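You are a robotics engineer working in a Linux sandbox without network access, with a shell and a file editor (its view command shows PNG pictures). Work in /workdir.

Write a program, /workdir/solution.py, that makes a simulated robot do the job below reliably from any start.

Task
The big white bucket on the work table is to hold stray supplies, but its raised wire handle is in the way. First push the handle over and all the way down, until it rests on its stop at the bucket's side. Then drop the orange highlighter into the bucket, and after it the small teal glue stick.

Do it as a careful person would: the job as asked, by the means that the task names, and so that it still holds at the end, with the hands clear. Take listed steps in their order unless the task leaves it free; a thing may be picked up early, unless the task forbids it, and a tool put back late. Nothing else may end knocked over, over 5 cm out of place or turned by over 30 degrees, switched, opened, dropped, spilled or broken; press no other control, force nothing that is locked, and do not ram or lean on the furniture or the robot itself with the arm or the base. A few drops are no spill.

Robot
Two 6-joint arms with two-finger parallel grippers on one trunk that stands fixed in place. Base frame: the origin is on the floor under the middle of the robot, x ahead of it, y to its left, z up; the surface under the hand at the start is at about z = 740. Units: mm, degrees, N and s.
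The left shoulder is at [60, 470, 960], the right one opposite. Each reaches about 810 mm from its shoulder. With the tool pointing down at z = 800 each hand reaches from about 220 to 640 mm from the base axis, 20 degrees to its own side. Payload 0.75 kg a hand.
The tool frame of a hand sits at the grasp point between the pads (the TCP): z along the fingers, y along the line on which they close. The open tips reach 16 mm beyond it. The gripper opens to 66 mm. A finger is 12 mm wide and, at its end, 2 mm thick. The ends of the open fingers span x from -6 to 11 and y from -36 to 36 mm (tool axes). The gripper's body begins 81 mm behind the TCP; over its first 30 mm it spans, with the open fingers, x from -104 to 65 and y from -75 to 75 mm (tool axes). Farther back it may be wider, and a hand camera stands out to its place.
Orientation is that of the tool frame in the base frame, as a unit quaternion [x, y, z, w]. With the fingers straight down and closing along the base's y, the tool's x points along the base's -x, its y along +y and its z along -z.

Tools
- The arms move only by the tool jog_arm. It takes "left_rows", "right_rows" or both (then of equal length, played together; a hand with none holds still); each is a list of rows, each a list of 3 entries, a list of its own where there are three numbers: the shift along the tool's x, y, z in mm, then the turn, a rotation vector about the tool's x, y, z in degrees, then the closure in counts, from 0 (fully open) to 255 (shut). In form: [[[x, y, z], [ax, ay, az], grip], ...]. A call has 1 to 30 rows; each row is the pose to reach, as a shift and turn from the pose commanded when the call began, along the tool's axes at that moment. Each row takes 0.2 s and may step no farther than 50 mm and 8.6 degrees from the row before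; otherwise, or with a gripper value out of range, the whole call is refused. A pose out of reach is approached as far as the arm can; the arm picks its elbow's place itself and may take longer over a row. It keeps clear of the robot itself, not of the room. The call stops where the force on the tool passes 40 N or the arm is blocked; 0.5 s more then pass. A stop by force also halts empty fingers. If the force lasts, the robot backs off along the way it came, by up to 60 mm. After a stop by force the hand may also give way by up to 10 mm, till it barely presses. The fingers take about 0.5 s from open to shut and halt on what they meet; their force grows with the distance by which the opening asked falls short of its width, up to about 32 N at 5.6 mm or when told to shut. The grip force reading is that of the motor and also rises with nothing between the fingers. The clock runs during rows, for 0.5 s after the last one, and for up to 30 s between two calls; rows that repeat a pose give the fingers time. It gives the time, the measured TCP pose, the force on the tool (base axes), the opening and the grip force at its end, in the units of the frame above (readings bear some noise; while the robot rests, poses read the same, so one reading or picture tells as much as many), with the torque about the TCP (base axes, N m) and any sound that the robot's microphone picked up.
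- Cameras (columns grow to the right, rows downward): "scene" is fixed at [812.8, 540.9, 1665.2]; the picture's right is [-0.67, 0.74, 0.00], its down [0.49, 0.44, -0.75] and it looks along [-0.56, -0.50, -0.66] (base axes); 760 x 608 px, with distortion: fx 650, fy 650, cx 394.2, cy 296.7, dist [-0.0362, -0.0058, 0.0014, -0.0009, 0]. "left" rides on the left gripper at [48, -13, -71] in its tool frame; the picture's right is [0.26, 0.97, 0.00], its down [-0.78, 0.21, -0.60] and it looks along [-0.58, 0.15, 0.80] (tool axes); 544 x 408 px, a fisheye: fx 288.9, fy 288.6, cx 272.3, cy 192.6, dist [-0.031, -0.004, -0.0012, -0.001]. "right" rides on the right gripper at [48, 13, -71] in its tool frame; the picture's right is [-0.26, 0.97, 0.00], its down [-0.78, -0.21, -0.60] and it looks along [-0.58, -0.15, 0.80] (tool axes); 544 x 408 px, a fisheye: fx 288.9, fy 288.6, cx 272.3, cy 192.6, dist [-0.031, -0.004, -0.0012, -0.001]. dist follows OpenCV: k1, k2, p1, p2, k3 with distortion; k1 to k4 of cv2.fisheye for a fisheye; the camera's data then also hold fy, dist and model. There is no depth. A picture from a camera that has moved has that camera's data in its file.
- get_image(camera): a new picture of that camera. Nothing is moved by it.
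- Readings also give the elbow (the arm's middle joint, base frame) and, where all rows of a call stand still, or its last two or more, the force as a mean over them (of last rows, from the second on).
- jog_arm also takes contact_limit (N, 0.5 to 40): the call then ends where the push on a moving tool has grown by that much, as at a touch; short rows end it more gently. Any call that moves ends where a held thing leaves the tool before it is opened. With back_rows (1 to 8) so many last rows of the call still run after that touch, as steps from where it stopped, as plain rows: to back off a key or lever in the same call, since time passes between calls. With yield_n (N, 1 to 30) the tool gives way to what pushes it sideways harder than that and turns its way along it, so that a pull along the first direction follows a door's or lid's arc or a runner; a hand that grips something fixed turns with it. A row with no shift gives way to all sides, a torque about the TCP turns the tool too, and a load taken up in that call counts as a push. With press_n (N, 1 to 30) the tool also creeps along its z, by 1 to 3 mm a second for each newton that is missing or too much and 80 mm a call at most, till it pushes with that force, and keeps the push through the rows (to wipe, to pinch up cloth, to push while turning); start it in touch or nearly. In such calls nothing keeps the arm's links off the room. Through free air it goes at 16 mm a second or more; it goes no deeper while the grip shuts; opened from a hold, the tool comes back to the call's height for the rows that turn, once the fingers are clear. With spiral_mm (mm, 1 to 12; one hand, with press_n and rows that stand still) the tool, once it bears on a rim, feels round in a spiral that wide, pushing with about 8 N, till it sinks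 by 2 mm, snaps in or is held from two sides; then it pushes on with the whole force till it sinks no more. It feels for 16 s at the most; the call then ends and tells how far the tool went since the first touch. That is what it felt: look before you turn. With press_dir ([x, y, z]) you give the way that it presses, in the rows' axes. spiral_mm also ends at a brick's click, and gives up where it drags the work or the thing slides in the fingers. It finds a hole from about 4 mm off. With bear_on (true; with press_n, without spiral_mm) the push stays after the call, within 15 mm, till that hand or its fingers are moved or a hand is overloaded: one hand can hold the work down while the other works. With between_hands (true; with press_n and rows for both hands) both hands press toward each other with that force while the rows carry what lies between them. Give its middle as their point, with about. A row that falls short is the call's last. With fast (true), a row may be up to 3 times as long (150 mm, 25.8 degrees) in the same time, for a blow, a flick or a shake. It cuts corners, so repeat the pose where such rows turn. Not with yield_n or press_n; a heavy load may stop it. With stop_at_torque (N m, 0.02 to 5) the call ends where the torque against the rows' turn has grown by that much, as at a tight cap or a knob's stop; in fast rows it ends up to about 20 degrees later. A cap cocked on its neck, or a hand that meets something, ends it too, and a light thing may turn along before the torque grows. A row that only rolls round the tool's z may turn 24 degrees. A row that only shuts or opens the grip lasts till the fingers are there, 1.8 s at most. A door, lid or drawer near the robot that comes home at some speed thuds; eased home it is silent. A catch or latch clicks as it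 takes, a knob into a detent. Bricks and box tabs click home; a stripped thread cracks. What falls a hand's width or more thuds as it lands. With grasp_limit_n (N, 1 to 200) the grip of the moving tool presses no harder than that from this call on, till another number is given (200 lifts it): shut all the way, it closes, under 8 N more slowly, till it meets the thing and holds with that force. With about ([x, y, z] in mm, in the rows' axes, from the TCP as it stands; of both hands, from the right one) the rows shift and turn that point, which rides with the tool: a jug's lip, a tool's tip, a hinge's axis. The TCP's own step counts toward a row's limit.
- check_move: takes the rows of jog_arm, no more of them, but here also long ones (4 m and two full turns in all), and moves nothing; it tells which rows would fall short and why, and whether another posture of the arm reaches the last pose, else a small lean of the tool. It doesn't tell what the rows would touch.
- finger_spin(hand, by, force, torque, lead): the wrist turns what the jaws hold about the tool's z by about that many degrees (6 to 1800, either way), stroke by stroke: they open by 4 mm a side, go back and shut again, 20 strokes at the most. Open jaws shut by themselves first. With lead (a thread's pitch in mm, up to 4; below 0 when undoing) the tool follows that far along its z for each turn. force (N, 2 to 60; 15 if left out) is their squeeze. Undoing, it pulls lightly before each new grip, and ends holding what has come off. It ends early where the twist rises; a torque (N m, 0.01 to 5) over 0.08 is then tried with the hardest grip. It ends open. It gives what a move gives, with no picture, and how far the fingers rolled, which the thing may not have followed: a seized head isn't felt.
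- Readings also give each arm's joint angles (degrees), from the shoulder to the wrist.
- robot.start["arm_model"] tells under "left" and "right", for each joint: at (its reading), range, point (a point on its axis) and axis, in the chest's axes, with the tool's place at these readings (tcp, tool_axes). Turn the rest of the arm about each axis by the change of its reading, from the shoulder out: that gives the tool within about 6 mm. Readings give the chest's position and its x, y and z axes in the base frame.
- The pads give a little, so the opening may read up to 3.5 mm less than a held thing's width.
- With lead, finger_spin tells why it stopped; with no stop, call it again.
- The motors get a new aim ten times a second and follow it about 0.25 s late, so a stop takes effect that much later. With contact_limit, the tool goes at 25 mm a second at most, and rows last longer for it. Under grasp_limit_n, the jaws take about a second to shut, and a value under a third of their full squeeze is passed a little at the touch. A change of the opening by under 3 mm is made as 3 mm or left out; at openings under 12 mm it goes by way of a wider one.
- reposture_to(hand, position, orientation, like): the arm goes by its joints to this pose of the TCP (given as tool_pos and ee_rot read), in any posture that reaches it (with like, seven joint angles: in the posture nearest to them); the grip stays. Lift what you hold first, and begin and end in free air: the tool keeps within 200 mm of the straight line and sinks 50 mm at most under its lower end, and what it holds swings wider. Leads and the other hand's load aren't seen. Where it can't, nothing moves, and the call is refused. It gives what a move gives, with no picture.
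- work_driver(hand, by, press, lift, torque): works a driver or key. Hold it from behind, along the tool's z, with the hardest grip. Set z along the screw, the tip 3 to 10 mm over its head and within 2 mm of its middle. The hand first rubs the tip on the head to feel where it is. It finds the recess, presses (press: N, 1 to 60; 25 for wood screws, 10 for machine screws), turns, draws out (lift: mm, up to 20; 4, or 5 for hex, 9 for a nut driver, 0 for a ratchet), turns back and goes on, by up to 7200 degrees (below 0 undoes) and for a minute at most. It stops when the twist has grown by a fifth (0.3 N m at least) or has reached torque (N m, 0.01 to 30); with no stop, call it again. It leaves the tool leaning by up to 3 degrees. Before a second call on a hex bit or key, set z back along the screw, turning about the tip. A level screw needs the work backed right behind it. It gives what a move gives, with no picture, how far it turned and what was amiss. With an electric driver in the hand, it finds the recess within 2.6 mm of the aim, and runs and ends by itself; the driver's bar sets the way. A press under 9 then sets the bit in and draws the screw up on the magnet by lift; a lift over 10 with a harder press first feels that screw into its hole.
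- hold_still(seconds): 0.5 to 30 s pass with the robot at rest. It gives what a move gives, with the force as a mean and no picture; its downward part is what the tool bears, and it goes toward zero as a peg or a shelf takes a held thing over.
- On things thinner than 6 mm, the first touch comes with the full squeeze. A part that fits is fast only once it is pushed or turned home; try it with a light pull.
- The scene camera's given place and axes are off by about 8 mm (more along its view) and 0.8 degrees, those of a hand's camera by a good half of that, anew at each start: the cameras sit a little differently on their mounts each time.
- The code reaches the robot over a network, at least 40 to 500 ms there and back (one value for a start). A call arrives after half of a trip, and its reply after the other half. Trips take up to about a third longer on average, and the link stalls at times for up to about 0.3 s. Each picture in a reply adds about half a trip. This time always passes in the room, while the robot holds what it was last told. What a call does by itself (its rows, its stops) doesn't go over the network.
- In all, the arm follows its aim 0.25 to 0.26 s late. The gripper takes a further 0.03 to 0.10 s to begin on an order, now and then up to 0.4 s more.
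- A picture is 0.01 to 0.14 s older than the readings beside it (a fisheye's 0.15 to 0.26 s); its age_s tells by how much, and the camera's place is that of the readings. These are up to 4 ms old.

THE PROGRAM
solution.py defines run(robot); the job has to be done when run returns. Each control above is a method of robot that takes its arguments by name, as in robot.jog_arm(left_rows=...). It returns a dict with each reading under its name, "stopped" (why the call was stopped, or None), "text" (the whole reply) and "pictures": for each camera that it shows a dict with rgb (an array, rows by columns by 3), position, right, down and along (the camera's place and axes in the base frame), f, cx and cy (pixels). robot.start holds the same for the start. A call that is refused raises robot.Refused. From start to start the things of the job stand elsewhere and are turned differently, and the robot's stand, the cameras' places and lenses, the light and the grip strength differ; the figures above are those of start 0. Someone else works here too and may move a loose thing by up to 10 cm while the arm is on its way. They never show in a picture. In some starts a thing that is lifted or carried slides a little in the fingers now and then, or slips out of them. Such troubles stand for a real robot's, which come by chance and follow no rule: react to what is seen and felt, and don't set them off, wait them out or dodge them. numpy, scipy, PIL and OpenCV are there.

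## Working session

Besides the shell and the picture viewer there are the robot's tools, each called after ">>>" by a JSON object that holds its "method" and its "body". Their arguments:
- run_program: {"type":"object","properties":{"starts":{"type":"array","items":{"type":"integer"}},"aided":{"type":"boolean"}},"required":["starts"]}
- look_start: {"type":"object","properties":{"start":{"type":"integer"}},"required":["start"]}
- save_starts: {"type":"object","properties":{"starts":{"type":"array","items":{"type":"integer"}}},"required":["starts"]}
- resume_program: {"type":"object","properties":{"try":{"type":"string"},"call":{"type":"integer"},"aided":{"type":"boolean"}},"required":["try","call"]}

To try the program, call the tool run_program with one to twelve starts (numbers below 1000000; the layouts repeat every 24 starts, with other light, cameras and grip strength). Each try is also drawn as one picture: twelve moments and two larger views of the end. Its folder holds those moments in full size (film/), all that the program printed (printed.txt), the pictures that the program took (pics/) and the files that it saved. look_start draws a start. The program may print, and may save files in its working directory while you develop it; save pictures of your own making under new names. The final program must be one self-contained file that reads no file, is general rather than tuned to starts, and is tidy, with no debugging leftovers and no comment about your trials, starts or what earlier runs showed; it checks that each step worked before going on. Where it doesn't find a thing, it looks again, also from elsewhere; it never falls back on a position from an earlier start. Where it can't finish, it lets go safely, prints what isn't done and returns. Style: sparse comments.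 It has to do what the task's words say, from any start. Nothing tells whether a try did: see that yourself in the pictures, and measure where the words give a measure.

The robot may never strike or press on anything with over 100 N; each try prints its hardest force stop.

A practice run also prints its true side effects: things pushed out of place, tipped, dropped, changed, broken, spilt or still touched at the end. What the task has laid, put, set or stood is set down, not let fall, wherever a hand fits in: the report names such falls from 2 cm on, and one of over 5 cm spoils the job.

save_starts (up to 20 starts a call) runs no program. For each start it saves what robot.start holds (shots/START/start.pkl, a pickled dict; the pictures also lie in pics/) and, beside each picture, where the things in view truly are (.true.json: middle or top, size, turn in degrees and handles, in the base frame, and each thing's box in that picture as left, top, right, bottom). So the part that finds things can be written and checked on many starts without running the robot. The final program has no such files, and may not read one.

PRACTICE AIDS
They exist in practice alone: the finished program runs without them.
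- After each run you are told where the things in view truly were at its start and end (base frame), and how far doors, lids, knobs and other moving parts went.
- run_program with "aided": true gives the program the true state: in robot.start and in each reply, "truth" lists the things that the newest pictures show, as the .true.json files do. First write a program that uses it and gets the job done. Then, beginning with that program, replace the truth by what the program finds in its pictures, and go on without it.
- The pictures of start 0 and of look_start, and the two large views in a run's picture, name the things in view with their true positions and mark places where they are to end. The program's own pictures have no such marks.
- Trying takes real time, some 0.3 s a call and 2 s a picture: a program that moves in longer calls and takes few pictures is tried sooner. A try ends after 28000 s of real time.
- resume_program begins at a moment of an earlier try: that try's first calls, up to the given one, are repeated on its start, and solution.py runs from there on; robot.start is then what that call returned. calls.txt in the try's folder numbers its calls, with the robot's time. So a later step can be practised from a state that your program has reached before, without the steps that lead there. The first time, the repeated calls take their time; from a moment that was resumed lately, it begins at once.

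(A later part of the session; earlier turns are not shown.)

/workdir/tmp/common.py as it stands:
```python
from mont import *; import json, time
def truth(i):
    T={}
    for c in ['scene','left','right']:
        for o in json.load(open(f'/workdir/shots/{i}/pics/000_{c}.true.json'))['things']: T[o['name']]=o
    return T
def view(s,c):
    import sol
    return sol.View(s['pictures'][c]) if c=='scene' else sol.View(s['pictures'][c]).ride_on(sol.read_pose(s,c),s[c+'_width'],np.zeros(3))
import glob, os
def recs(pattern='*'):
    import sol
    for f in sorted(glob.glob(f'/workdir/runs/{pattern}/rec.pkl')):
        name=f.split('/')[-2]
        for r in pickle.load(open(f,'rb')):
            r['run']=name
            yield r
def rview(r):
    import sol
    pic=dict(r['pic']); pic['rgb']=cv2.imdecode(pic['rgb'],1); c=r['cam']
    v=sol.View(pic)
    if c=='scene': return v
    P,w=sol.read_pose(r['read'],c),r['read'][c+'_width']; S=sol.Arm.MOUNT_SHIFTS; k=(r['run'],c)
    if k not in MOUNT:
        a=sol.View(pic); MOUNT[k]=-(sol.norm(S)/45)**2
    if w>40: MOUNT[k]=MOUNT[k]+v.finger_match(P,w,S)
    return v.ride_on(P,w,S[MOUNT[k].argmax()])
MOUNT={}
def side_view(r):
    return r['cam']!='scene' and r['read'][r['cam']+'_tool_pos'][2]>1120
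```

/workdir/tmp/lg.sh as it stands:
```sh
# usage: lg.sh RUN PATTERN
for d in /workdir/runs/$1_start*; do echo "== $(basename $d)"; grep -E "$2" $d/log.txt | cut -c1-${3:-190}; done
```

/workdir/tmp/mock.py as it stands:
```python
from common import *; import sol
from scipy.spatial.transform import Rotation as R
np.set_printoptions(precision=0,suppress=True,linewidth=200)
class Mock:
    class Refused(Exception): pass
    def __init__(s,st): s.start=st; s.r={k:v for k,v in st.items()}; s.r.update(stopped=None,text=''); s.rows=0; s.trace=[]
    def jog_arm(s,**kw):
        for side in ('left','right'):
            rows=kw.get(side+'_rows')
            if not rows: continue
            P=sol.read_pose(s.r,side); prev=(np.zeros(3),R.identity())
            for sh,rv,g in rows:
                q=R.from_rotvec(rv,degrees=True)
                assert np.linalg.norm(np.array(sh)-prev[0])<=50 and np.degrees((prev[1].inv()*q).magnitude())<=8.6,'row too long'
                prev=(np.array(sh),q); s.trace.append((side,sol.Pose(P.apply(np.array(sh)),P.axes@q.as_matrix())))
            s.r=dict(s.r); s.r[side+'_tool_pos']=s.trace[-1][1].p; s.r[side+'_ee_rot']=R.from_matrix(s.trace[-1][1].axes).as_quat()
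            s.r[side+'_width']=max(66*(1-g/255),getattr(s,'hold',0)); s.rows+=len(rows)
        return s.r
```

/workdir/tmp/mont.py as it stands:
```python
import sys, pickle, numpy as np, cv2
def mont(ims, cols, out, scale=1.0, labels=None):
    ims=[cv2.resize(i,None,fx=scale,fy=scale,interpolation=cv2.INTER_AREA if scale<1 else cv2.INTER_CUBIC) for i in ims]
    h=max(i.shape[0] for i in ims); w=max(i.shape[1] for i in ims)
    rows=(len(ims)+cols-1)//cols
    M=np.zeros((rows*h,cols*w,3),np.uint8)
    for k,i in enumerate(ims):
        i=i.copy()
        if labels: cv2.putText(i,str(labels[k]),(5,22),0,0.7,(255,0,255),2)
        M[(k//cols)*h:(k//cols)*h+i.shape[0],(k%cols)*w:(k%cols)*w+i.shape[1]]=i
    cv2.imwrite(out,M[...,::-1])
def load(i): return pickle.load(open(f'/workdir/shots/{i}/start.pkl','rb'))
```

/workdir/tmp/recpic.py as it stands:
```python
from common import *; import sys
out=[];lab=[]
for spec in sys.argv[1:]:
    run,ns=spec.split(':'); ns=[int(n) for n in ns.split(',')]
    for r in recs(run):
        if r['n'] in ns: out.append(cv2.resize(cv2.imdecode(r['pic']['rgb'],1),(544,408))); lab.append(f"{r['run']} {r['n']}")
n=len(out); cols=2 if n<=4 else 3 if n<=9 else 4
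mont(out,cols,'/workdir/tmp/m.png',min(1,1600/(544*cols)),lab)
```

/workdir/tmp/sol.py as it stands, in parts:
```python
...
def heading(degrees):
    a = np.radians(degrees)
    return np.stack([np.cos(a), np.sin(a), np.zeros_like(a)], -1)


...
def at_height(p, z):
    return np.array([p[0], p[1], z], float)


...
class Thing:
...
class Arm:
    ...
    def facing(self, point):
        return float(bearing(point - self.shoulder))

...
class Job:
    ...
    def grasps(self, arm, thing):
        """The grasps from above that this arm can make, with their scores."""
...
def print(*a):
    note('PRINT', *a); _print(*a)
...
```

```bash
cd /workdir; sh tmp/lg.sh 018 'PRINT|STOPPED|width|drop|angles|push|offset|TEXT' 200 | sed 's/, /,/g' | cut -c1-170; cat > tmp/floor.py <<'EOF'
# usage: floor.py RUNPATTERN : last hand picture of each try
from common import *; import sys
last={}
for r in recs(sys.argv[1]):
    if r['cam']!='scene': last[r['run']]=r
out=[cv2.resize(cv2.imdecode(r['pic']['rgb'],1),(400,300)) for r in last.values()]
mont(out,4 if len(out)>6 else 3,'/workdir/tmp/m.png',1,list(last))
EOF
cd tmp; python floor.py '018*'
```

```text
== 018_start11
[6 10s] push right [584.21,-202.0,0.0] 260.0 [512.43,-224.1,1071.43] 52.53 [30.16,16.8,78.6,-5.97,44.93,69.27]
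[26 46s] angles [0.93,0.56,0.15,0.11,0.13,0.13,0.15,0.18,0.15,0.37,0.36,0.1,0.09,0.13,0.15,0.16,0.14,0.18,0.22,0.19,0.22,0.21,0.22,0.21,0.21] [37.0,38.0,38.0,37.0,37.0,37
[40 65s] offset [-2.39,0.23,8.41]
[43 72s] width 14.6
[52 84s] drop right [27.27,45.33,42.61,-0.07,72.06,0.2] [-3.0,-3.0,984.0] [-0.92,-0.31,989.37]
[53 87s] TEXT heard: thud
[72 121s] offset [3.46,-3.79,-1.44]
[73 123s] width 23.6
[94 164s] offset [0.15,-0.78,-3.9]
[95 166s] width 23.6
[104 178s] drop right [27.11,44.94,43.3,-0.01,71.77,0.03] [6.0,-1.0,977.0] [-0.84,-1.45,978.51]
[105 181s] TEXT heard: thud
[112 200s] PRINT Done
== 018_start14
[6 8s] push right [489.42,-295.5,0.0] 294.0 [422.73,-325.44,1079.04] 57.31 [21.64,4.15,85.51,0.17,70.34,-0.5]
[23 47s] angles [0.82,0.62,0.43,0.32,0.12,0.19,0.25,0.32,0.33,0.24,0.26,0.35,0.28,0.21,0.2,0.21,0.2,0.22,0.21,0.24,0.23,0.2,0.26,0.28,0.25] [54.0,55.0,55.0,55.0,55.0,55.0
[42 75s] offset [0.29,-2.38,8.41]
[45 83s] width 14.7
[54 96s] drop right [22.79,33.27,64.96,-0.0,81.78,0.68] [-16.0,20.0,965.0] [-0.18,0.37,965.08]
[55 100s] TEXT heard: thud
[73 126s] offset [-1.4,0.19,-0.9]
[74 129s] width 23.4
[102 179s] offset [3.29,-3.05,-2.65]
[103 181s] width 21.9
[113 198s] drop right [22.25,36.25,60.22,-0.0,83.53,0.14] [-7.0,20.0,962.0] [0.08,1.3,957.36]
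[114 202s] TEXT heard: thud
[119 210s] PRINT Done
== 018_start20
[6 10s] push right [481.05,-57.22,0.0] 56.0 [530.2,-131.07,1073.88] 43.9 [34.19,36.91,45.0,5.01,68.5,-9.96]
[23 42s] angles [0.6,0.43,0.43,0.27,0.29,0.26,0.24,0.18,0.27,0.25,0.22,0.27,0.32,0.25,0.25,0.22,0.35,0.36,0.22,0.19,0.2,0.17,0.24,0.23,0.15] [72.0,72.0,70.0,68.0,66.0,65.
[41 70s] offset [-6.46,6.95,9.49]
[45 78s] width 14.4
[55 94s] drop left [-51.36,47.7,41.26,-0.05,41.03,0.06] [-15.0,-16.0,1008.0] [-1.01,0.7,1018.27]
[56 97s] TEXT heard: thud
[78 135s] offset [4.17,8.07,-0.49]
[80 137s] width 23.1
[89 151s] drop left [-51.39,42.8,49.72,-0.01,37.48,0.01] [-14.0,-16.0,1017.0] [0.62,1.41,1030.47]
[90 154s] TEXT heard: thud
[97 176s] PRINT Done
== 018_start21
[6 11s] push right [439.56,-54.99,0.0] 94.0 [525.81,-112.71,1057.36] 41.03 [24.21,40.76,50.38,46.78,68.14,-72.02]
[23 46s] angles [0.67,0.55,0.45,0.36,0.32,0.27,0.21,0.31,0.43,0.42,0.35,0.36,0.31,0.33,0.27,0.33,0.26,0.38,0.24,0.28,0.25,0.24,0.21,0.27,0.23] [77.0,78.0,80.0,80.0,81.0,8
[37 67s] offset [-1.48,-0.15,8.41]
[40 74s] width 14.7
[49 88s] drop left [-53.96,44.47,45.96,-0.14,49.57,0.21] [-15.0,-4.0,1023.0] [2.2,-0.68,1020.3]
[50 92s] TEXT heard: thud
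[68 127s] offset [-3.54,1.63,-2.4]
[69 129s] width 23.4
[79 143s] drop left [-54.25,42.49,49.32,0.11,48.18,-0.17] [-21.0,0.0,1009.0] [0.51,1.3,1004.36]
[80 146s] TEXT heard: thud
[87 169s] PRINT Done
== 018_start23
[6 8s] push left [419.84,-144.54,0.0] 132.0 [434.18,-45.99,1057.18] 41.34 [-51.85,37.52,55.68,-11.58,37.73,15.17]
[25 60s] angles [0.82,0.78,0.56,0.41,0.37,0.34,0.28,0.36,0.32,0.36,0.33,0.31,0.24,0.2,0.28,0.27,0.31,0.25,0.22,0.23,0.29,0.29,0.23,0.29,0.34] [54.0,54.0,54.0,56.0,55.0,55
[42 91s] offset [-0.84,-0.93,9.33]
[45 99s] width 14.7
[55 116s] drop left [-59.16,46.92,44.19,-0.89,28.89,1.03] [10.0,37.0,1021.0] [-12.1,23.14,1019.66]
[56 120s] TEXT heard: thud
[75 157s] offset [2.26,-2.97,-1.61]
[76 160s] width 23.4
[86 176s] drop left [-59.47,46.6,44.75,-0.33,28.65,0.38] [18.0,18.0,1044.0] [0.41,0.94,1043.28]
[87 180s] TEXT heard: thud
[93 198s] PRINT Done
== 018_start5
[5 7s] push left [472.9,-136.37,0.0] 120.0 [513.7,-43.94,1059.0] 41.1 [-46.32,44.63,48.99,-16.79,27.7,19.44]
[23 44s] angles [0.8,0.67,0.57,0.42,0.21,0.21,0.22,0.33,0.28,0.29,0.37,0.33,0.23,0.24,0.23,0.23,0.19,0.24,0.34,0.25,0.36,0.27,0.38,0.43,0.35] [83.0,84.0,84.0,85.0,85.0,85
[35 61s] offset [-2.19,0.86,6.2]
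[38 68s] width 14.7
[47 81s] drop left [-55.94,48.34,41.77,0.34,29.89,-0.4] [-27.0,7.0,1066.0] [-12.7,21.8,1055.93]
[48 85s] TEXT heard: thud
[69 127s] offset [-3.36,2.4,-1.1]
[70 129s] width 23.5
[80 143s] drop left [-55.86,45.29,47.08,0.22,27.63,-0.25] [-27.0,8.0,1061.0] [-12.85,21.37,1053.73]
[81 146s] TEXT heard: thud,thud
[88 171s] PRINT Done
```

View /workdir/tmp/m.png

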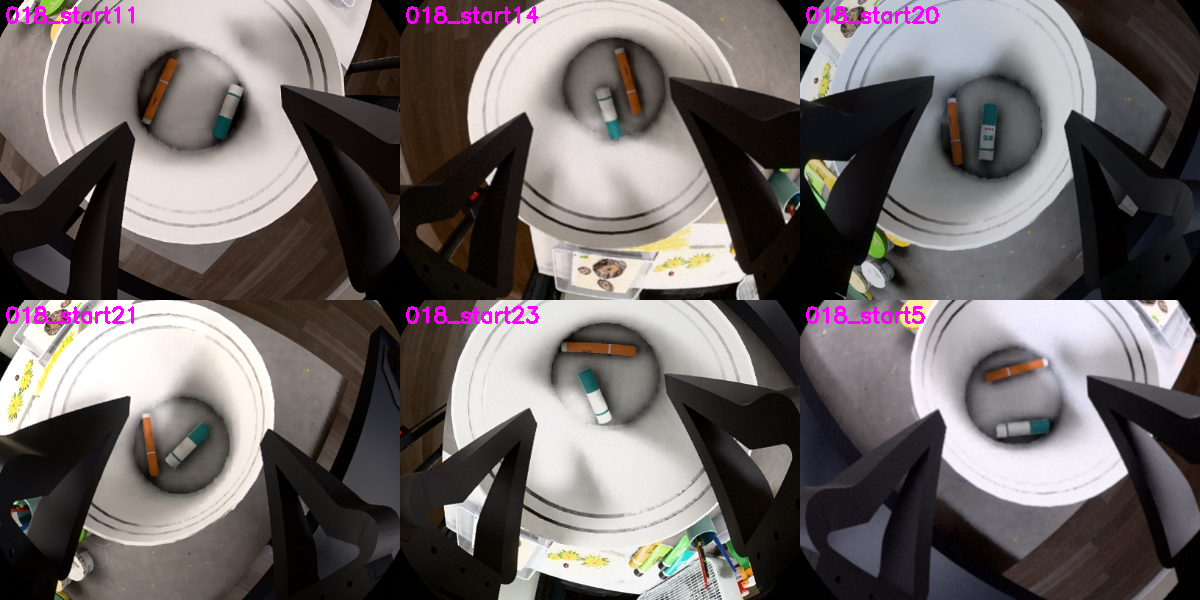

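>>> {"method": "run_program", "body": {"starts": [24,25,26,28,32,37,42,43,39,30], "aided": true}}

```text
start 24: the program ran to its end; ended at 112 s after 63 calls; force stops 0; side effects: none; picture: runs/019_start24/film.png
truly, at the start (base frame, mm): lower bucket bail middle [494.0, -226.0, 1086.0], turned to 120.0 degrees (shut 0.0, open 120.0); highlighter middle [387.0, 173.0, 748.0], turned 169.0 degrees; gesso bucket middle [494.0, -226.0, 869.0], turned -145.0 degrees; glue stick middle [385.0, 270.0, 788.0], turned 166.0 degrees
truly, at the end (base frame, mm): lower bucket bail middle [431.0, -135.0, 894.0], turned to -0.0 degrees (shut 0.0, open 120.0); highlighter middle [290.0, 217.0, 749.0], turned 164.0 degrees; gesso bucket middle [494.0, -226.0, 869.0], turned -145.0 degrees; glue stick middle [385.0, 270.0, 788.0], turned 166.0 degrees; varnish pot lid middle [545.0, 410.0, 789.0], turned -90.0 degrees
truly, parts that move: lower bucket bail turns from 0 (shut) to 120 (open) degrees: 120 at the start, -0 to 120 on the way, -0 at the end; softbox switch turns from -9 (shut) to 9 (open) degrees: 9 at the start, 9 to 9 on the way, 9 at the end
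Looking again: there is no free spot for the orange highlighter
Looking again: there is no free spot for the orange highlighter
Looking again: there is no free spot for the orange highlighter
Looking again: there is no free spot for the orange highlighter
Looking again: there is no free spot for the orange highlighter
Looking again: there is no free spot for the orange highlighter
Looking again: there is no free spot for the orange highlighter
Looking again: there is no free spot for the orange highlighter
Looking again: there is no free spot for the orange highlighter
Looking again: there is no free spot for the orange highlighter
Looking again: there is no free spot for the orange highlighter
Looking again: there is no free spot for the orange highlighter
Not done: dropping the highlighter into the bucket, dropping the glue stick into the bucket

start 25: the program ran to its end; ended at 159 s after 89 calls; force stops 0; side effects: none; picture: runs/019_start25/film.png
truly, at the start (base frame, mm): lower bucket bail middle [514.0, -304.0, 1086.0], turned to 120.0 degrees (shut 0.0, open 120.0); highlighter middle [367.0, -115.0, 748.0], turned 38.0 degrees; gesso bucket middle [514.0, -304.0, 869.0], turned -81.0 degrees; glue stick middle [436.0, 45.0, 788.0], turned 20.0 degrees; jar lid middle [580.0, 815.0, 1140.0], turned 0.0 degrees
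truly, at the end (base frame, mm): lower bucket bail middle [405.0, -320.0, 894.0], turned to -0.0 degrees (shut 0.0, open 120.0); highlighter middle [495.0, -335.0, 752.0], turned 14.0 degrees; gesso bucket middle [515.0, -303.0, 869.0], turned -81.0 degrees; glue stick middle [492.0, -296.0, 757.0], turned -89.0 degrees
truly, parts that move: lower bucket bail turns from 0 (shut) to 120 (open) degrees: 120 at the start, -0 to 120 on the way, -0 at the end; softbox switch turns from -9 (shut) to 9 (open) degrees: 9 at the start, 9 to 9 on the way, 9 at the end
Done

start 26: the program ran to its end; ended at 325 s after 176 calls; force stops 0; side effects: none; picture: runs/019_start26/film.png
truly, at the start (base frame, mm): lower bucket bail middle [537.0, -175.0, 1086.0], turned to 120.0 degrees (shut 0.0, open 120.0); highlighter middle [304.0, 123.0, 748.0], turned -21.0 degrees; gesso bucket middle [537.0, -175.0, 869.0], turned -155.0 degrees; glue stick middle [336.0, 251.0, 788.0], turned 27.0 degrees
truly, at the end (base frame, mm): lower bucket bail middle [490.0, -73.0, 894.0], turned to -0.0 degrees (shut 0.0, open 120.0); gesso bucket middle [537.0, -175.0, 869.0], turned -155.0 degrees; glue stick middle [501.0, -167.0, 757.0], turned -144.0 degrees
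truly, parts that move: lower bucket bail turns from 0 (shut) to 120 (open) degrees: 120 at the start, -0 to 120 on the way, -0 at the end
Looking again: the right hand cannot get at the orange highlighter
Looking again: the right hand cannot get at the orange highlighter
Looking again: the right hand cannot get at the orange highlighter
Looking again: the right hand cannot get at the orange highlighter
Looking again: the right hand cannot get at the orange highlighter
Looking again: the right hand cannot get at the orange highlighter
Looking again: the right hand cannot get at the orange highlighter
Looking again: the right hand cannot get at the orange highlighter
Looking again: the right hand cannot get at the orange highlighter
Done

start 28: the program ran to its end; ended at 191 s after 68 calls; force stops 0; side effects: none; picture: runs/019_start28/film.png
truly, at the start (base frame, mm): lower bucket bail middle [456.0, -195.0, 1086.0], turned to 120.0 degrees (shut 0.0, open 120.0); highlighter middle [296.0, 211.0, 748.0], turned -79.0 degrees; gesso bucket middle [456.0, -195.0, 869.0], turned 115.0 degrees; glue stick middle [354.0, 87.0, 788.0], turned -147.0 degrees
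truly, at the end (base frame, mm): lower bucket bail middle [556.0, -148.0, 894.0], turned to -0.0 degrees (shut 0.0, open 120.0); highlighter middle [347.0, 234.0, 749.0], turned -70.0 degrees; gesso bucket middle [456.0, -195.0, 869.0], turned 115.0 degrees; glue stick middle [354.0, 87.0, 788.0], turned -147.0 degrees; varnish pot lid middle [545.0, 410.0, 789.0], turned -90.0 degrees
truly, parts that move: lower bucket bail turns from 0 (shut) to 120 (open) degrees: 120 at the start, -0 to 120 on the way, -0 at the end; softbox switch turns from -9 (shut) to 9 (open) degrees: 9 at the start, 9 to 9 on the way, 9 at the end
Looking again: there is no free spot for the orange highlighter
Looking again: there is no free spot for the orange highlighter
Looking again: there is no free spot for the orange highlighter
Looking again: there is no free spot for the orange highlighter
Looking again: there is no free spot for the orange highlighter
Looking again: there is no free spot for the orange highlighter
Looking again: there is no free spot for the orange highlighter
Looking again: there is no free spot for the orange highlighter
Looking again: there is no free spot for the orange highlighter
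Looking again: there is no free spot for the orange highlighter
Looking again: there is no free spot for the orange highlighter
Looking again: there is no free spot for the orange highlighter
Not done: dropping the highlighter into the bucket, dropping the glue stick into the bucket

start 32: the program ran to its end; ended at 230 s after 121 calls; force stops 0; side effects: none; picture: runs/019_start32/film.png
truly, at the start (base frame, mm): lower bucket bail middle [535.0, -206.0, 1086.0], turned to 120.0 degrees (shut 0.0, open 120.0); highlighter middle [375.0, 60.0, 748.0], turned 121.0 degrees; gesso bucket middle [535.0, -206.0, 869.0], turned 158.0 degrees; glue stick middle [450.0, 203.0, 788.0], turned -175.0 degrees
truly, at the end (base frame, mm): lower bucket bail middle [576.0, -103.0, 894.0], turned to -0.0 degrees (shut 0.0, open 120.0); gesso bucket middle [535.0, -207.0, 869.0], turned 158.0 degrees; glue stick middle [566.0, -243.0, 757.0], turned 171.0 degrees
truly, parts that move: lower bucket bail turns from 0 (shut) to 120 (open) degrees: 120 at the start, -0 to 120 on the way, -0 at the end; softbox switch turns from -9 (shut) to 9 (open) degrees: 9 at the start, 9 to 9 on the way, 9 at the end
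Done

start 37: the program ran to its end; ended at 206 s after 111 calls; force stops 0; side effects: none; picture: runs/019_start37/film.png
truly, at the start (base frame, mm): lower bucket bail middle [455.0, -189.0, 1086.0], turned to 120.0 degrees (shut 0.0, open 120.0); highlighter middle [277.0, 81.0, 748.0], turned 118.0 degrees; gesso bucket middle [455.0, -189.0, 869.0], turned 63.0 degrees; glue stick middle [434.0, 335.0, 788.0], turned -93.0 degrees
truly, at the end (base frame, mm): lower bucket bail middle [553.0, -240.0, 894.0], turned to -0.0 degrees (shut 0.0, open 120.0); gesso bucket middle [454.0, -189.0, 869.0], turned 63.0 degrees; glue stick middle [513.0, -225.0, 756.0], turned -31.0 degrees
truly, parts that move: lower bucket bail turns from 0 (shut) to 120 (open) degrees: 120 at the start, -0 to 120 on the way, -0 at the end; softbox switch turns from -9 (shut) to 9 (open) degrees: 9 at the start, 9 to 9 on the way, 9 at the end
Done

start 42: the program ran to its end; ended at 285 s after 155 calls; force stops 1, the hardest at 40 N; side effects: none; picture: runs/019_start42/film.png
truly, at the start (base frame, mm): lower bucket bail middle [579.0, -166.0, 1086.0], turned to 120.0 degrees (shut 0.0, open 120.0); highlighter middle [322.0, 102.0, 748.0], turned 172.0 degrees; gesso bucket middle [579.0, -166.0, 869.0], turned 110.0 degrees; glue stick middle [485.0, 182.0, 788.0], turned -148.0 degrees
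truly, at the end (base frame, mm): lower bucket bail middle [683.0, -129.0, 894.0], turned to -0.0 degrees (shut 0.0, open 120.0); gesso bucket middle [578.0, -167.0, 869.0], turned 110.0 degrees; glue stick middle [627.0, -165.0, 757.0], turned 47.0 degrees
truly, parts that move: lower bucket bail turns from 0 (shut) to 120 (open) degrees: 120 at the start, -0 to 120 on the way, -0 at the end; small spray bottle trigger turns from 0 (shut) to 20 (open) degrees: -0 at the start, -0 to -0 on the way, -0 at the end
Looking again: the teal glue stick is not where it was seen
Done

start 43: the program ran to its end; ended at 204 s after 118 calls; force stops 0; side effects: none; picture: runs/019_start43/film.png
truly, at the start (base frame, mm): lower bucket bail middle [580.0, -154.0, 1086.0], turned to 120.0 degrees (shut 0.0, open 120.0); highlighter middle [411.0, 81.0, 748.0], turned -118.0 degrees; gesso bucket middle [580.0, -154.0, 869.0], turned 81.0 degrees; glue stick middle [343.0, 172.0, 788.0], turned 6.0 degrees
truly, at the end (base frame, mm): lower bucket bail middle [689.0, -171.0, 894.0], turned to -0.0 degrees (shut 0.0, open 120.0); gesso bucket middle [579.0, -154.0, 869.0], turned 81.0 degrees; glue stick middle [637.0, -158.0, 756.0], turned 178.0 degrees
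truly, parts that move: lower bucket bail turns from 0 (shut) to 120 (open) degrees: 120 at the start, -0 to 120 on the way, -0 at the end
Done

start 39: the program ran to its end; ended at 175 s after 92 calls; force stops 0; side effects: none; picture: runs/019_start39/film.png
truly, at the start (base frame, mm): lower bucket bail middle [513.0, -142.0, 1086.0], turned to 120.0 degrees (shut 0.0, open 120.0); highlighter middle [244.0, 135.0, 748.0], turned 142.0 degrees; gesso bucket middle [513.0, -142.0, 869.0], turned -123.0 degrees; glue stick middle [381.0, 247.0, 788.0], turned 121.0 degrees
truly, at the end (base frame, mm): lower bucket bail middle [382.0, -24.0, 894.0], turned to -0.0 degrees (shut 0.0, open 120.0); gesso bucket middle [475.0, -85.0, 869.0], turned -123.0 degrees; glue stick middle [504.0, -69.0, 757.0], turned -125.0 degrees
truly, parts that move: lower bucket bail turns from 0 (shut) to 120 (open) degrees: 120 at the start, -0 to 120 on the way, -0 at the end; softbox switch turns from -9 (shut) to 9 (open) degrees: 9 at the start, 9 to 9 on the way, 9 at the end
Done

start 30: the program ran to its end; ended at 224 s after 110 calls; force stops 0; side effects: none; picture: runs/019_start30/film.png
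truly, at the start (base frame, mm): lower bucket bail middle [444.0, -203.0, 1086.0], turned to 120.0 degrees (shut 0.0, open 120.0); highlighter middle [377.0, 120.0, 748.0], turned 66.0 degrees; gesso bucket middle [444.0, -203.0, 869.0], turned -124.0 degrees; glue stick middle [326.0, 250.0, 788.0], turned -51.0 degrees; small spray bottle trigger middle [630.0, 424.0, 920.0], turned to -0.0 degrees (shut 0.0, open 20.0)
truly, at the end (base frame, mm): lower bucket bail middle [352.0, -141.0, 894.0], turned to -0.0 degrees (shut 0.0, open 120.0); gesso bucket middle [445.0, -203.0, 869.0], turned -124.0 degrees; glue stick middle [409.0, -206.0, 757.0], turned -64.0 degrees; small spray bottle trigger middle [630.0, 424.0, 920.0], turned to -0.0 degrees (shut 0.0, open 20.0); varnish pot lid middle [495.0, 360.0, 789.0], turned -90.0 degrees; sponge middle [485.0, 470.0, 756.0]
truly, parts that move: lower bucket bail turns from 0 (shut) to 120 (open) degrees: 120 at the start, -0 to 120 on the way, -0 at the end; small spray bottle trigger turns from 0 (shut) to 20 (open) degrees: -0 at the start, -0 to -0 on the way, -0 at the end; softbox switch turns from -9 (shut) to 9 (open) degrees: 9 at the start, 9 to 9 on the way, 9 at the end
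Done
```

```bash
cd /workdir && for s in 24 28; do grep -v "track\|angles\|no free" runs/019_start$s/log.txt | cut -c1-170 | tail -12; echo; done; grep -v "track\|angles" runs/019_start26/log.txt | cut -c1-150 | sed -n 4,22p; echo;  grep -v "track\|angles" runs/019_start42/log.txt | cut -c1-260 | grep -B4 -A3 "STOPPED\|Looking"; cd tmp; python - <<'EOF'
from common import *
for run in ('019_start24','019_start28'):
    print([ (r['n'],r['cam'][0]) for r in recs(run)])
EOF
```

```text
[36 64s] resight orange highlighter [390.3 172.8 748.5] ax 173 L m0.93 err [ 3.3 -0.2  0.5]
[36 64s] offset [0.64, -0.35, 5.24]
[38 68s] sunk 6.8
[39 70s] sunk 0.1
[39 70s] touch [1.27, -2.72, -0.34] [-0.86, -2.19, -5.0] [-4.8, 4.2, 9.5]
[40 72s] width 14.7
[58 92s] sunk 13.0
[59 95s] sunk 13.0
[60 97s] sunk 0.4
[60 97s] set down [291.02, 215.01, 758.1] [2.98, -1.51, 0.0]
[63 112s] PRINT Not done: dropping the highlighter into the bucket, dropping the glue stick into the bucket
[63 112s] cpu 20.53

[40 78s] down [0.58, 1.22, 0.4] [-3.64, -1.12, -1.7]
[42 80s] resight orange highlighter [296.9 217.3 748.5] ax 99 L m0.93 err [0.9 6.3 0.5]
[42 80s] offset [-0.35, -0.21, 10.1]
[43 82s] sunk 9.1
[44 85s] sunk 0.1
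[44 85s] touch [0.31, -0.16, 0.9] [-3.64, -0.72, -5.0] [0.0, 2.0, 10.2]
[45 86s] width 14.8
[63 176s] sunk 12.2
[64 179s] sunk 2.3
[64 179s] set down [347.0, 238.55, 756.2] [0.8, 0.25, -0.1]
[68 191s] PRINT Not done: dropping the highlighter into the bucket, dropping the glue stick into the bucket
[68 191s] cpu 90.81

[24 44s] found [303.  114.8 748.5] ax 159 L m0.84 err [-1.  -8.2  0.5]
[27 52s] resight orange highlighter [303.3 132.4 748.5] ax 161 L m0.95 err [-0.7  9.4  0.5]
[27 52s] grasp right None 0
[27 52s] PRINT Looking again: the right hand cannot get at the orange highlighter
[28 52s] found [302.8 114.6 748.5] ax 159 L m0.83 err [-1.2 -8.4  0.5]
[31 56s] resight orange highlighter [302.9 132.8 748.5] ax 161 L m0.92 err [-1.1  9.8  0.5]
[31 56s] grasp right None 0
[31 56s] PRINT Looking again: the right hand cannot get at the orange highlighter
[32 56s] found [302.6 114.8 748.5] ax 159 L m0.84 err [-1.4 -8.2  0.5]
[35 61s] resight orange highlighter [301.6 134.  748.5] ax 161 L m0.93 err [-2.4 11.   0.5]
[35 61s] grasp right None 0
[35 61s] PRINT Looking again: the right hand cannot get at the orange highlighter
[36 61s] found [302.6 114.9 748.5] ax 159 L m0.84 err [-1.4 -8.1  0.5]
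[39 67s] resight orange highlighter [295.  133.5 748.5] ax 161 L m0.95 err [-9.  10.5  0.5]
[39 67s] grasp right None 0
[39 67s] PRINT Looking again: the right hand cannot get at the orange highlighter
[40 67s] found [303.1 114.4 748.5] ax 159 L m0.84 err [-0.9 -8.6  0.5]
[43 72s] resight orange highlighter [304.3 132.  748.5] ax 161 L m0.96 err [0.3 9.  0.5]
[43 72s] grasp right None 0

[2 0s] study [586.94, -152.9, 0.0] 110.0 -22 0.82 [0.75]
[6 8s] study [587.36, -161.5, 0.0] 110.0 -58 0.71 [0.75, 0.69]
[6 8s] push right [587.36, -161.5, 0.0] 290.0 [536.58, -174.59, 1074.28] 41.65 [32.35, 21.19, 76.96, -2.92, 31.9, 3.78]
[19 31s] STOPPED stopped in row 3 (right hand): the force on the tool passed its limit at 40 N (the readings are from after the [648.1, -134.1, 1082.2] [-26.9, -15.7, -11.4] 0.0 [29.8, 39.9, 0.0, 37.4, -0.4, 55.5, -0.9]
[30 47s] found [333.6 164.7 748.5] ax 172 L m0.90 err [11.6 62.7  0.5]
[34 58s] resight orange highlighter [318.7 116.7 748.5] ax 177 L m0.89 err [-3.3 14.7  0.5]
[34 58s] grasp left [356.61, 0.0, 0.0, -39.0] 50
--
[80 137s] drop right [30.18, 42.69, 45.19, 0.08, 62.13, -0.17] [7.0, 0.0, 1012.0] [-0.88, -0.7, 1013.49]
[81 140s] TEXT heard: thud
[87 151s] found [507.6 246.9 788.5] ax 0 S m0.84 err [22.6 64.9  0.5]
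[93 168s] resight teal glue stick None
[93 168s] PRINT Looking again: the teal glue stick is not where it was seen
[94 168s] found [508.2 248.2 788.5] ax 0 S m0.81 err [23.2 66.2  0.5]
[97 173s] resight teal glue stick [489.4 189.5 788.5] ax 0 S m0.58 err [4.4 7.5 0.5]
[97 173s] grasp left [-33.18, 0.0, 0.0, 0.0] 243
[(1, 's'), (2, 's'), (6, 'r'), (9, 'r'), (10, 's'), (14, 'r'), (15, 's'), (18, 's'), (22, 'r'), (23, 's'), (24, 's'), (28, 'l'), (32, 'l'), (36, 'l'), (42, 's'), (44, 's'), (45, 's'), (46, 's'), (47, 's'), (48, 's'), (49, 's'), (50, 's'), (51, 's'), (52, 's'), (53, 's'), (54, 's'), (55, 's')]
[(1, 's'), (2, 's'), (6, 'r'), (9, 'r'), (10, 's'), (15, 'r'), (16, 's'), (19, 's'), (23, 'r'), (24, 's'), (25, 's'), (29, 'l'), (34, 'l'), (38, 'l'), (42, 'l'), (47, 's'), (49, 's'), (50, 's'), (51, 's'), (52, 's'), (53, 's'), (54, 's'), (55, 's'), (56, 's'), (57, 's'), (58, 's'), (59, 's'), (60, 's')]
```

```bash
cd /workdir/tmp && python recpic.py 019_start24:42 019_start28:47 019_start42:93 019_start42:87; grep -v "angles" ../runs/019_start42/log.txt | cut -c1-200 | sed -n 1,14p
```

```text
[2 0s] study [586.94, -152.9, 0.0] 110.0 -22 0.82 [0.75]
[6 8s] study [587.36, -161.5, 0.0] 110.0 -58 0.71 [0.75, 0.69]
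[6 8s] push right [587.36, -161.5, 0.0] 290.0 [536.58, -174.59, 1074.28] 41.65 [32.35, 21.19, 76.96, -2.92, 31.9, 3.78]
[10 16s] track [(True, 0.42, [-6.0, -14.0, 0.0]), (False, 0.72, [0.0, 0.0, 0.0])]
[17 24s] track [(True, 0.45, [-12.0, -8.0, 0.0]), (False, 0.59, [0.0, -0.0, 0.0])]
[19 31s] STOPPED stopped in row 3 (right hand): the force on the tool passed its limit at 40 N (the readings are from after the [648.1, -134.1, 1082.2] [-26.9, -15.7, -11.4] 0.0 [29.8, 39.9, 0.0, 37.4
[20 31s] track [(False, 0.82, [-0.0, -0.0, 0.0])]
[25 40s] track [(True, 0.62, [-17.0, -10.0, 0.0]), (False, 0.75, [0.0, 0.0, 0.0])]
[29 47s] track [(True, 0.64, [-11.0, -15.0, 0.0]), (False, 0.82, [-0.0, -0.0, 0.0])]
[30 47s] track [(False, 0.8, [-0.0, -0.0, 0.0])]
[30 47s] found [333.6 164.7 748.5] ax 172 L m0.90 err [11.6 62.7  0.5]
[34 58s] resight orange highlighter [318.7 116.7 748.5] ax 177 L m0.89 err [-3.3 14.7  0.5]
[34 58s] grasp left [356.61, 0.0, 0.0, -39.0] 50
[38 64s] resight orange highlighter [320.5 114.2 748.5] ax 175 L m0.93 err [-1.5 12.2  0.5]
```

View /workdir/tmp/m.png

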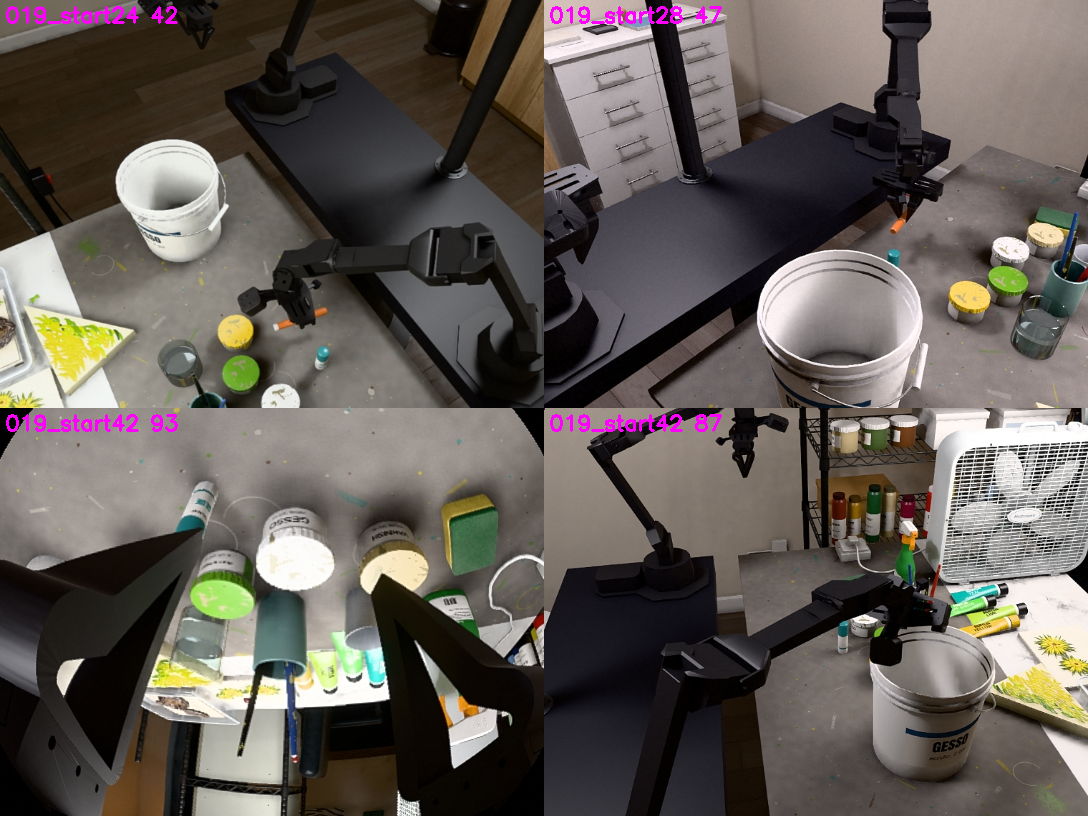

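```bash
cd /workdir/tmp && cat > t34.py <<'EOF'
from mock import *
st=load(0); H,G=sol.HIGHLIGHTER,sol.GLUE_STICK
m=Mock(st); j=sol.Job(m)
for c in ([456,-195,0],[537,-175,0]):
  j.room.bucket=np.array(c,float)
  for name,mk in (('G',lambda p:sol.Thing(G,sol.at_height(p,788.5),sol.UP)),('H radial',lambda p:sol.Thing(H,sol.at_height(p,748.5),sol.heading(j.right.facing(p)))),('H across',lambda p:sol.Thing(H,sol.at_height(p,748.5),sol.heading(90+j.right.facing(p))))):
    print(c,name,'   y:',list(range(-90,151,30)))
    for x in (250,290,330,370,410):
        row=[]
        for y in range(-90,151,30):
            t=mk(np.array([x,y,0.]))
            row.append('/'.join('%3.0f'%max((s for s,_ in j.grasps(a,t)),default=-99) for a in j.arms))
        print(x,'  '.join(row).replace('-99',' --'))
EOF
time python t34.py
```

```text
[456, -195, 0] G    y: [-90, -60, -30, 0, 30, 60, 90, 120, 150]
250  33/ 27   34/ 32   34/ 34   34/ 34   34/ 34   32/ 34   29/ 34   27/ 34   25/ 34
290  25/  7   30/ 26   34/ 33   35/ 34   35/ 35   32/ 35   30/ 35   28/ 35   26/ 35
330   1/ -1   21/ 16   29/ 25   34/ 32   32/ 34   31/ 35   30/ 35   27/ 35   23/ 35
370  --/ --   --/ --   16/ 14   28/ 28   32/ 33   30/ 35   27/ 35   25/ 35   --/ 35
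410  --/ --   --/ --   -5/  4   14/ 26   24/ 32   27/ 35   27/ 35   --/ 35   --/ 35
[456, -195, 0] H radial    y: [-90, -60, -30, 0, 30, 60, 90, 120, 150]
250  20/ 18   18/ 21   24/ 25   24/ 25   23/ 24   21/ 23   20/ 23   15/ 23   -3/ 22
290  11/ 11   20/ 19   29/ 28   35/ 34   35/ 34   32/ 34   31/ 34   22/ 34   19/ 34
330  --/-12    4/ 11   20/ 21   30/ 29   33/ 34   32/ 34   29/ 34   28/ 34   25/ 34
370  --/ --   --/ -3    3/ 18   21/ 26   26/ 34   29/ 34   29/ 34   25/ 34   22/ 34
410  --/ --   --/-13  -16/ 15   -1/ 23   14/ 30   22/ 34   19/ 34   22/ 33   19/ 33
[456, -195, 0] H across    y: [-90, -60, -30, 0, 30, 60, 90, 120, 150]
250  11/ -9   16/ 13   18/ 18   24/ 25   29/ 30   29/ 30   22/ 31   16/ 31   --/ 31
290  10/  4   18/ 17   21/ 22   30/ 31   33/ 34   27/ 34   25/ 34   21/ 34   --/ 34
330   8/  9   16/ 16   23/ 23   30/ 29   31/ 32   27/ 34   21/ 34   --/ 34   --/ 34
370  12/ 11   14/ 15   22/ 21   27/ 26   24/ 32   21/ 35   20/ 35   --/ 35   --/ 35
410  --/ --   -3/ -4    6/ 16   19/ 23   16/ 29   18/ 35   --/ 35   --/ 35   --/ 35
[537, -175, 0] G    y: [-90, -60, -30, 0, 30, 60, 90, 120, 150]
250  34/ 29   34/ 32   34/ 34   34/ 34   34/ 34   32/ 34   29/ 34   27/ 34   25/ 34
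290  35/ 30   35/ 32   35/ 35   35/ 35   35/ 35   32/ 35   30/ 35   28/ 35   26/ 35
330  31/ 29   34/ 31   35/ 32   35/ 35   32/ 35   31/ 35   30/ 35   27/ 35   23/ 35
370  24/ 22   27/ 25   31/ 30   33/ 32   32/ 34   30/ 35   27/ 35   25/ 35   --/ 35
410  --/ --    8/  2   23/ 21   28/ 28   28/ 32   28/ 34   27/ 35   --/ 35   --/ 35
[537, -175, 0] H radial    y: [-90, -60, -30, 0, 30, 60, 90, 120, 150]
250  26/ 21   25/ 24   24/ 25   24/ 25   23/ 24   21/ 23   20/ 23   15/ 23   -3/ 22
290  35/ 27   35/ 31   35/ 34   35/ 34   35/ 34   32/ 34   31/ 34   22/ 34   19/ 34
330  25/ 22   29/ 27   35/ 32   35/ 34   33/ 34   32/ 34   29/ 34   28/ 34   25/ 34
370  12/ -3   21/ 20   23/ 22   30/ 31   32/ 34   29/ 34   29/ 34   25/ 34   22/ 34
410 -17/ --  -12/ -8    6/ 12   20/ 22   24/ 31   29/ 34   26/ 34   22/ 33   19/ 33
[537, -175, 0] H across    y: [-90, -60, -30, 0, 30, 60, 90, 120, 150]
250  28/ 20   29/ 25   29/ 30   29/ 30   29/ 30   29/ 30   22/ 31   16/ 31   --/ 31
290  30/ 25   33/ 31   33/ 34   33/ 34   33/ 34   27/ 34   25/ 34   21/ 34   --/ 34
330  30/ 25   33/ 29   33/ 31   33/ 32   31/ 34   27/ 34   21/ 34   --/ 34   --/ 34
370  25/ 23   28/ 26   30/ 29   33/ 31   27/ 32   21/ 35   20/ 35   --/ 35   --/ 35
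410  18/ 12   22/ 20   23/ 23   22/ 26   18/ 31   21/ 34   --/ 35   --/ 35   --/ 35
real	1m35.901s
user	1m35.828s
sys	0m0.072s
```

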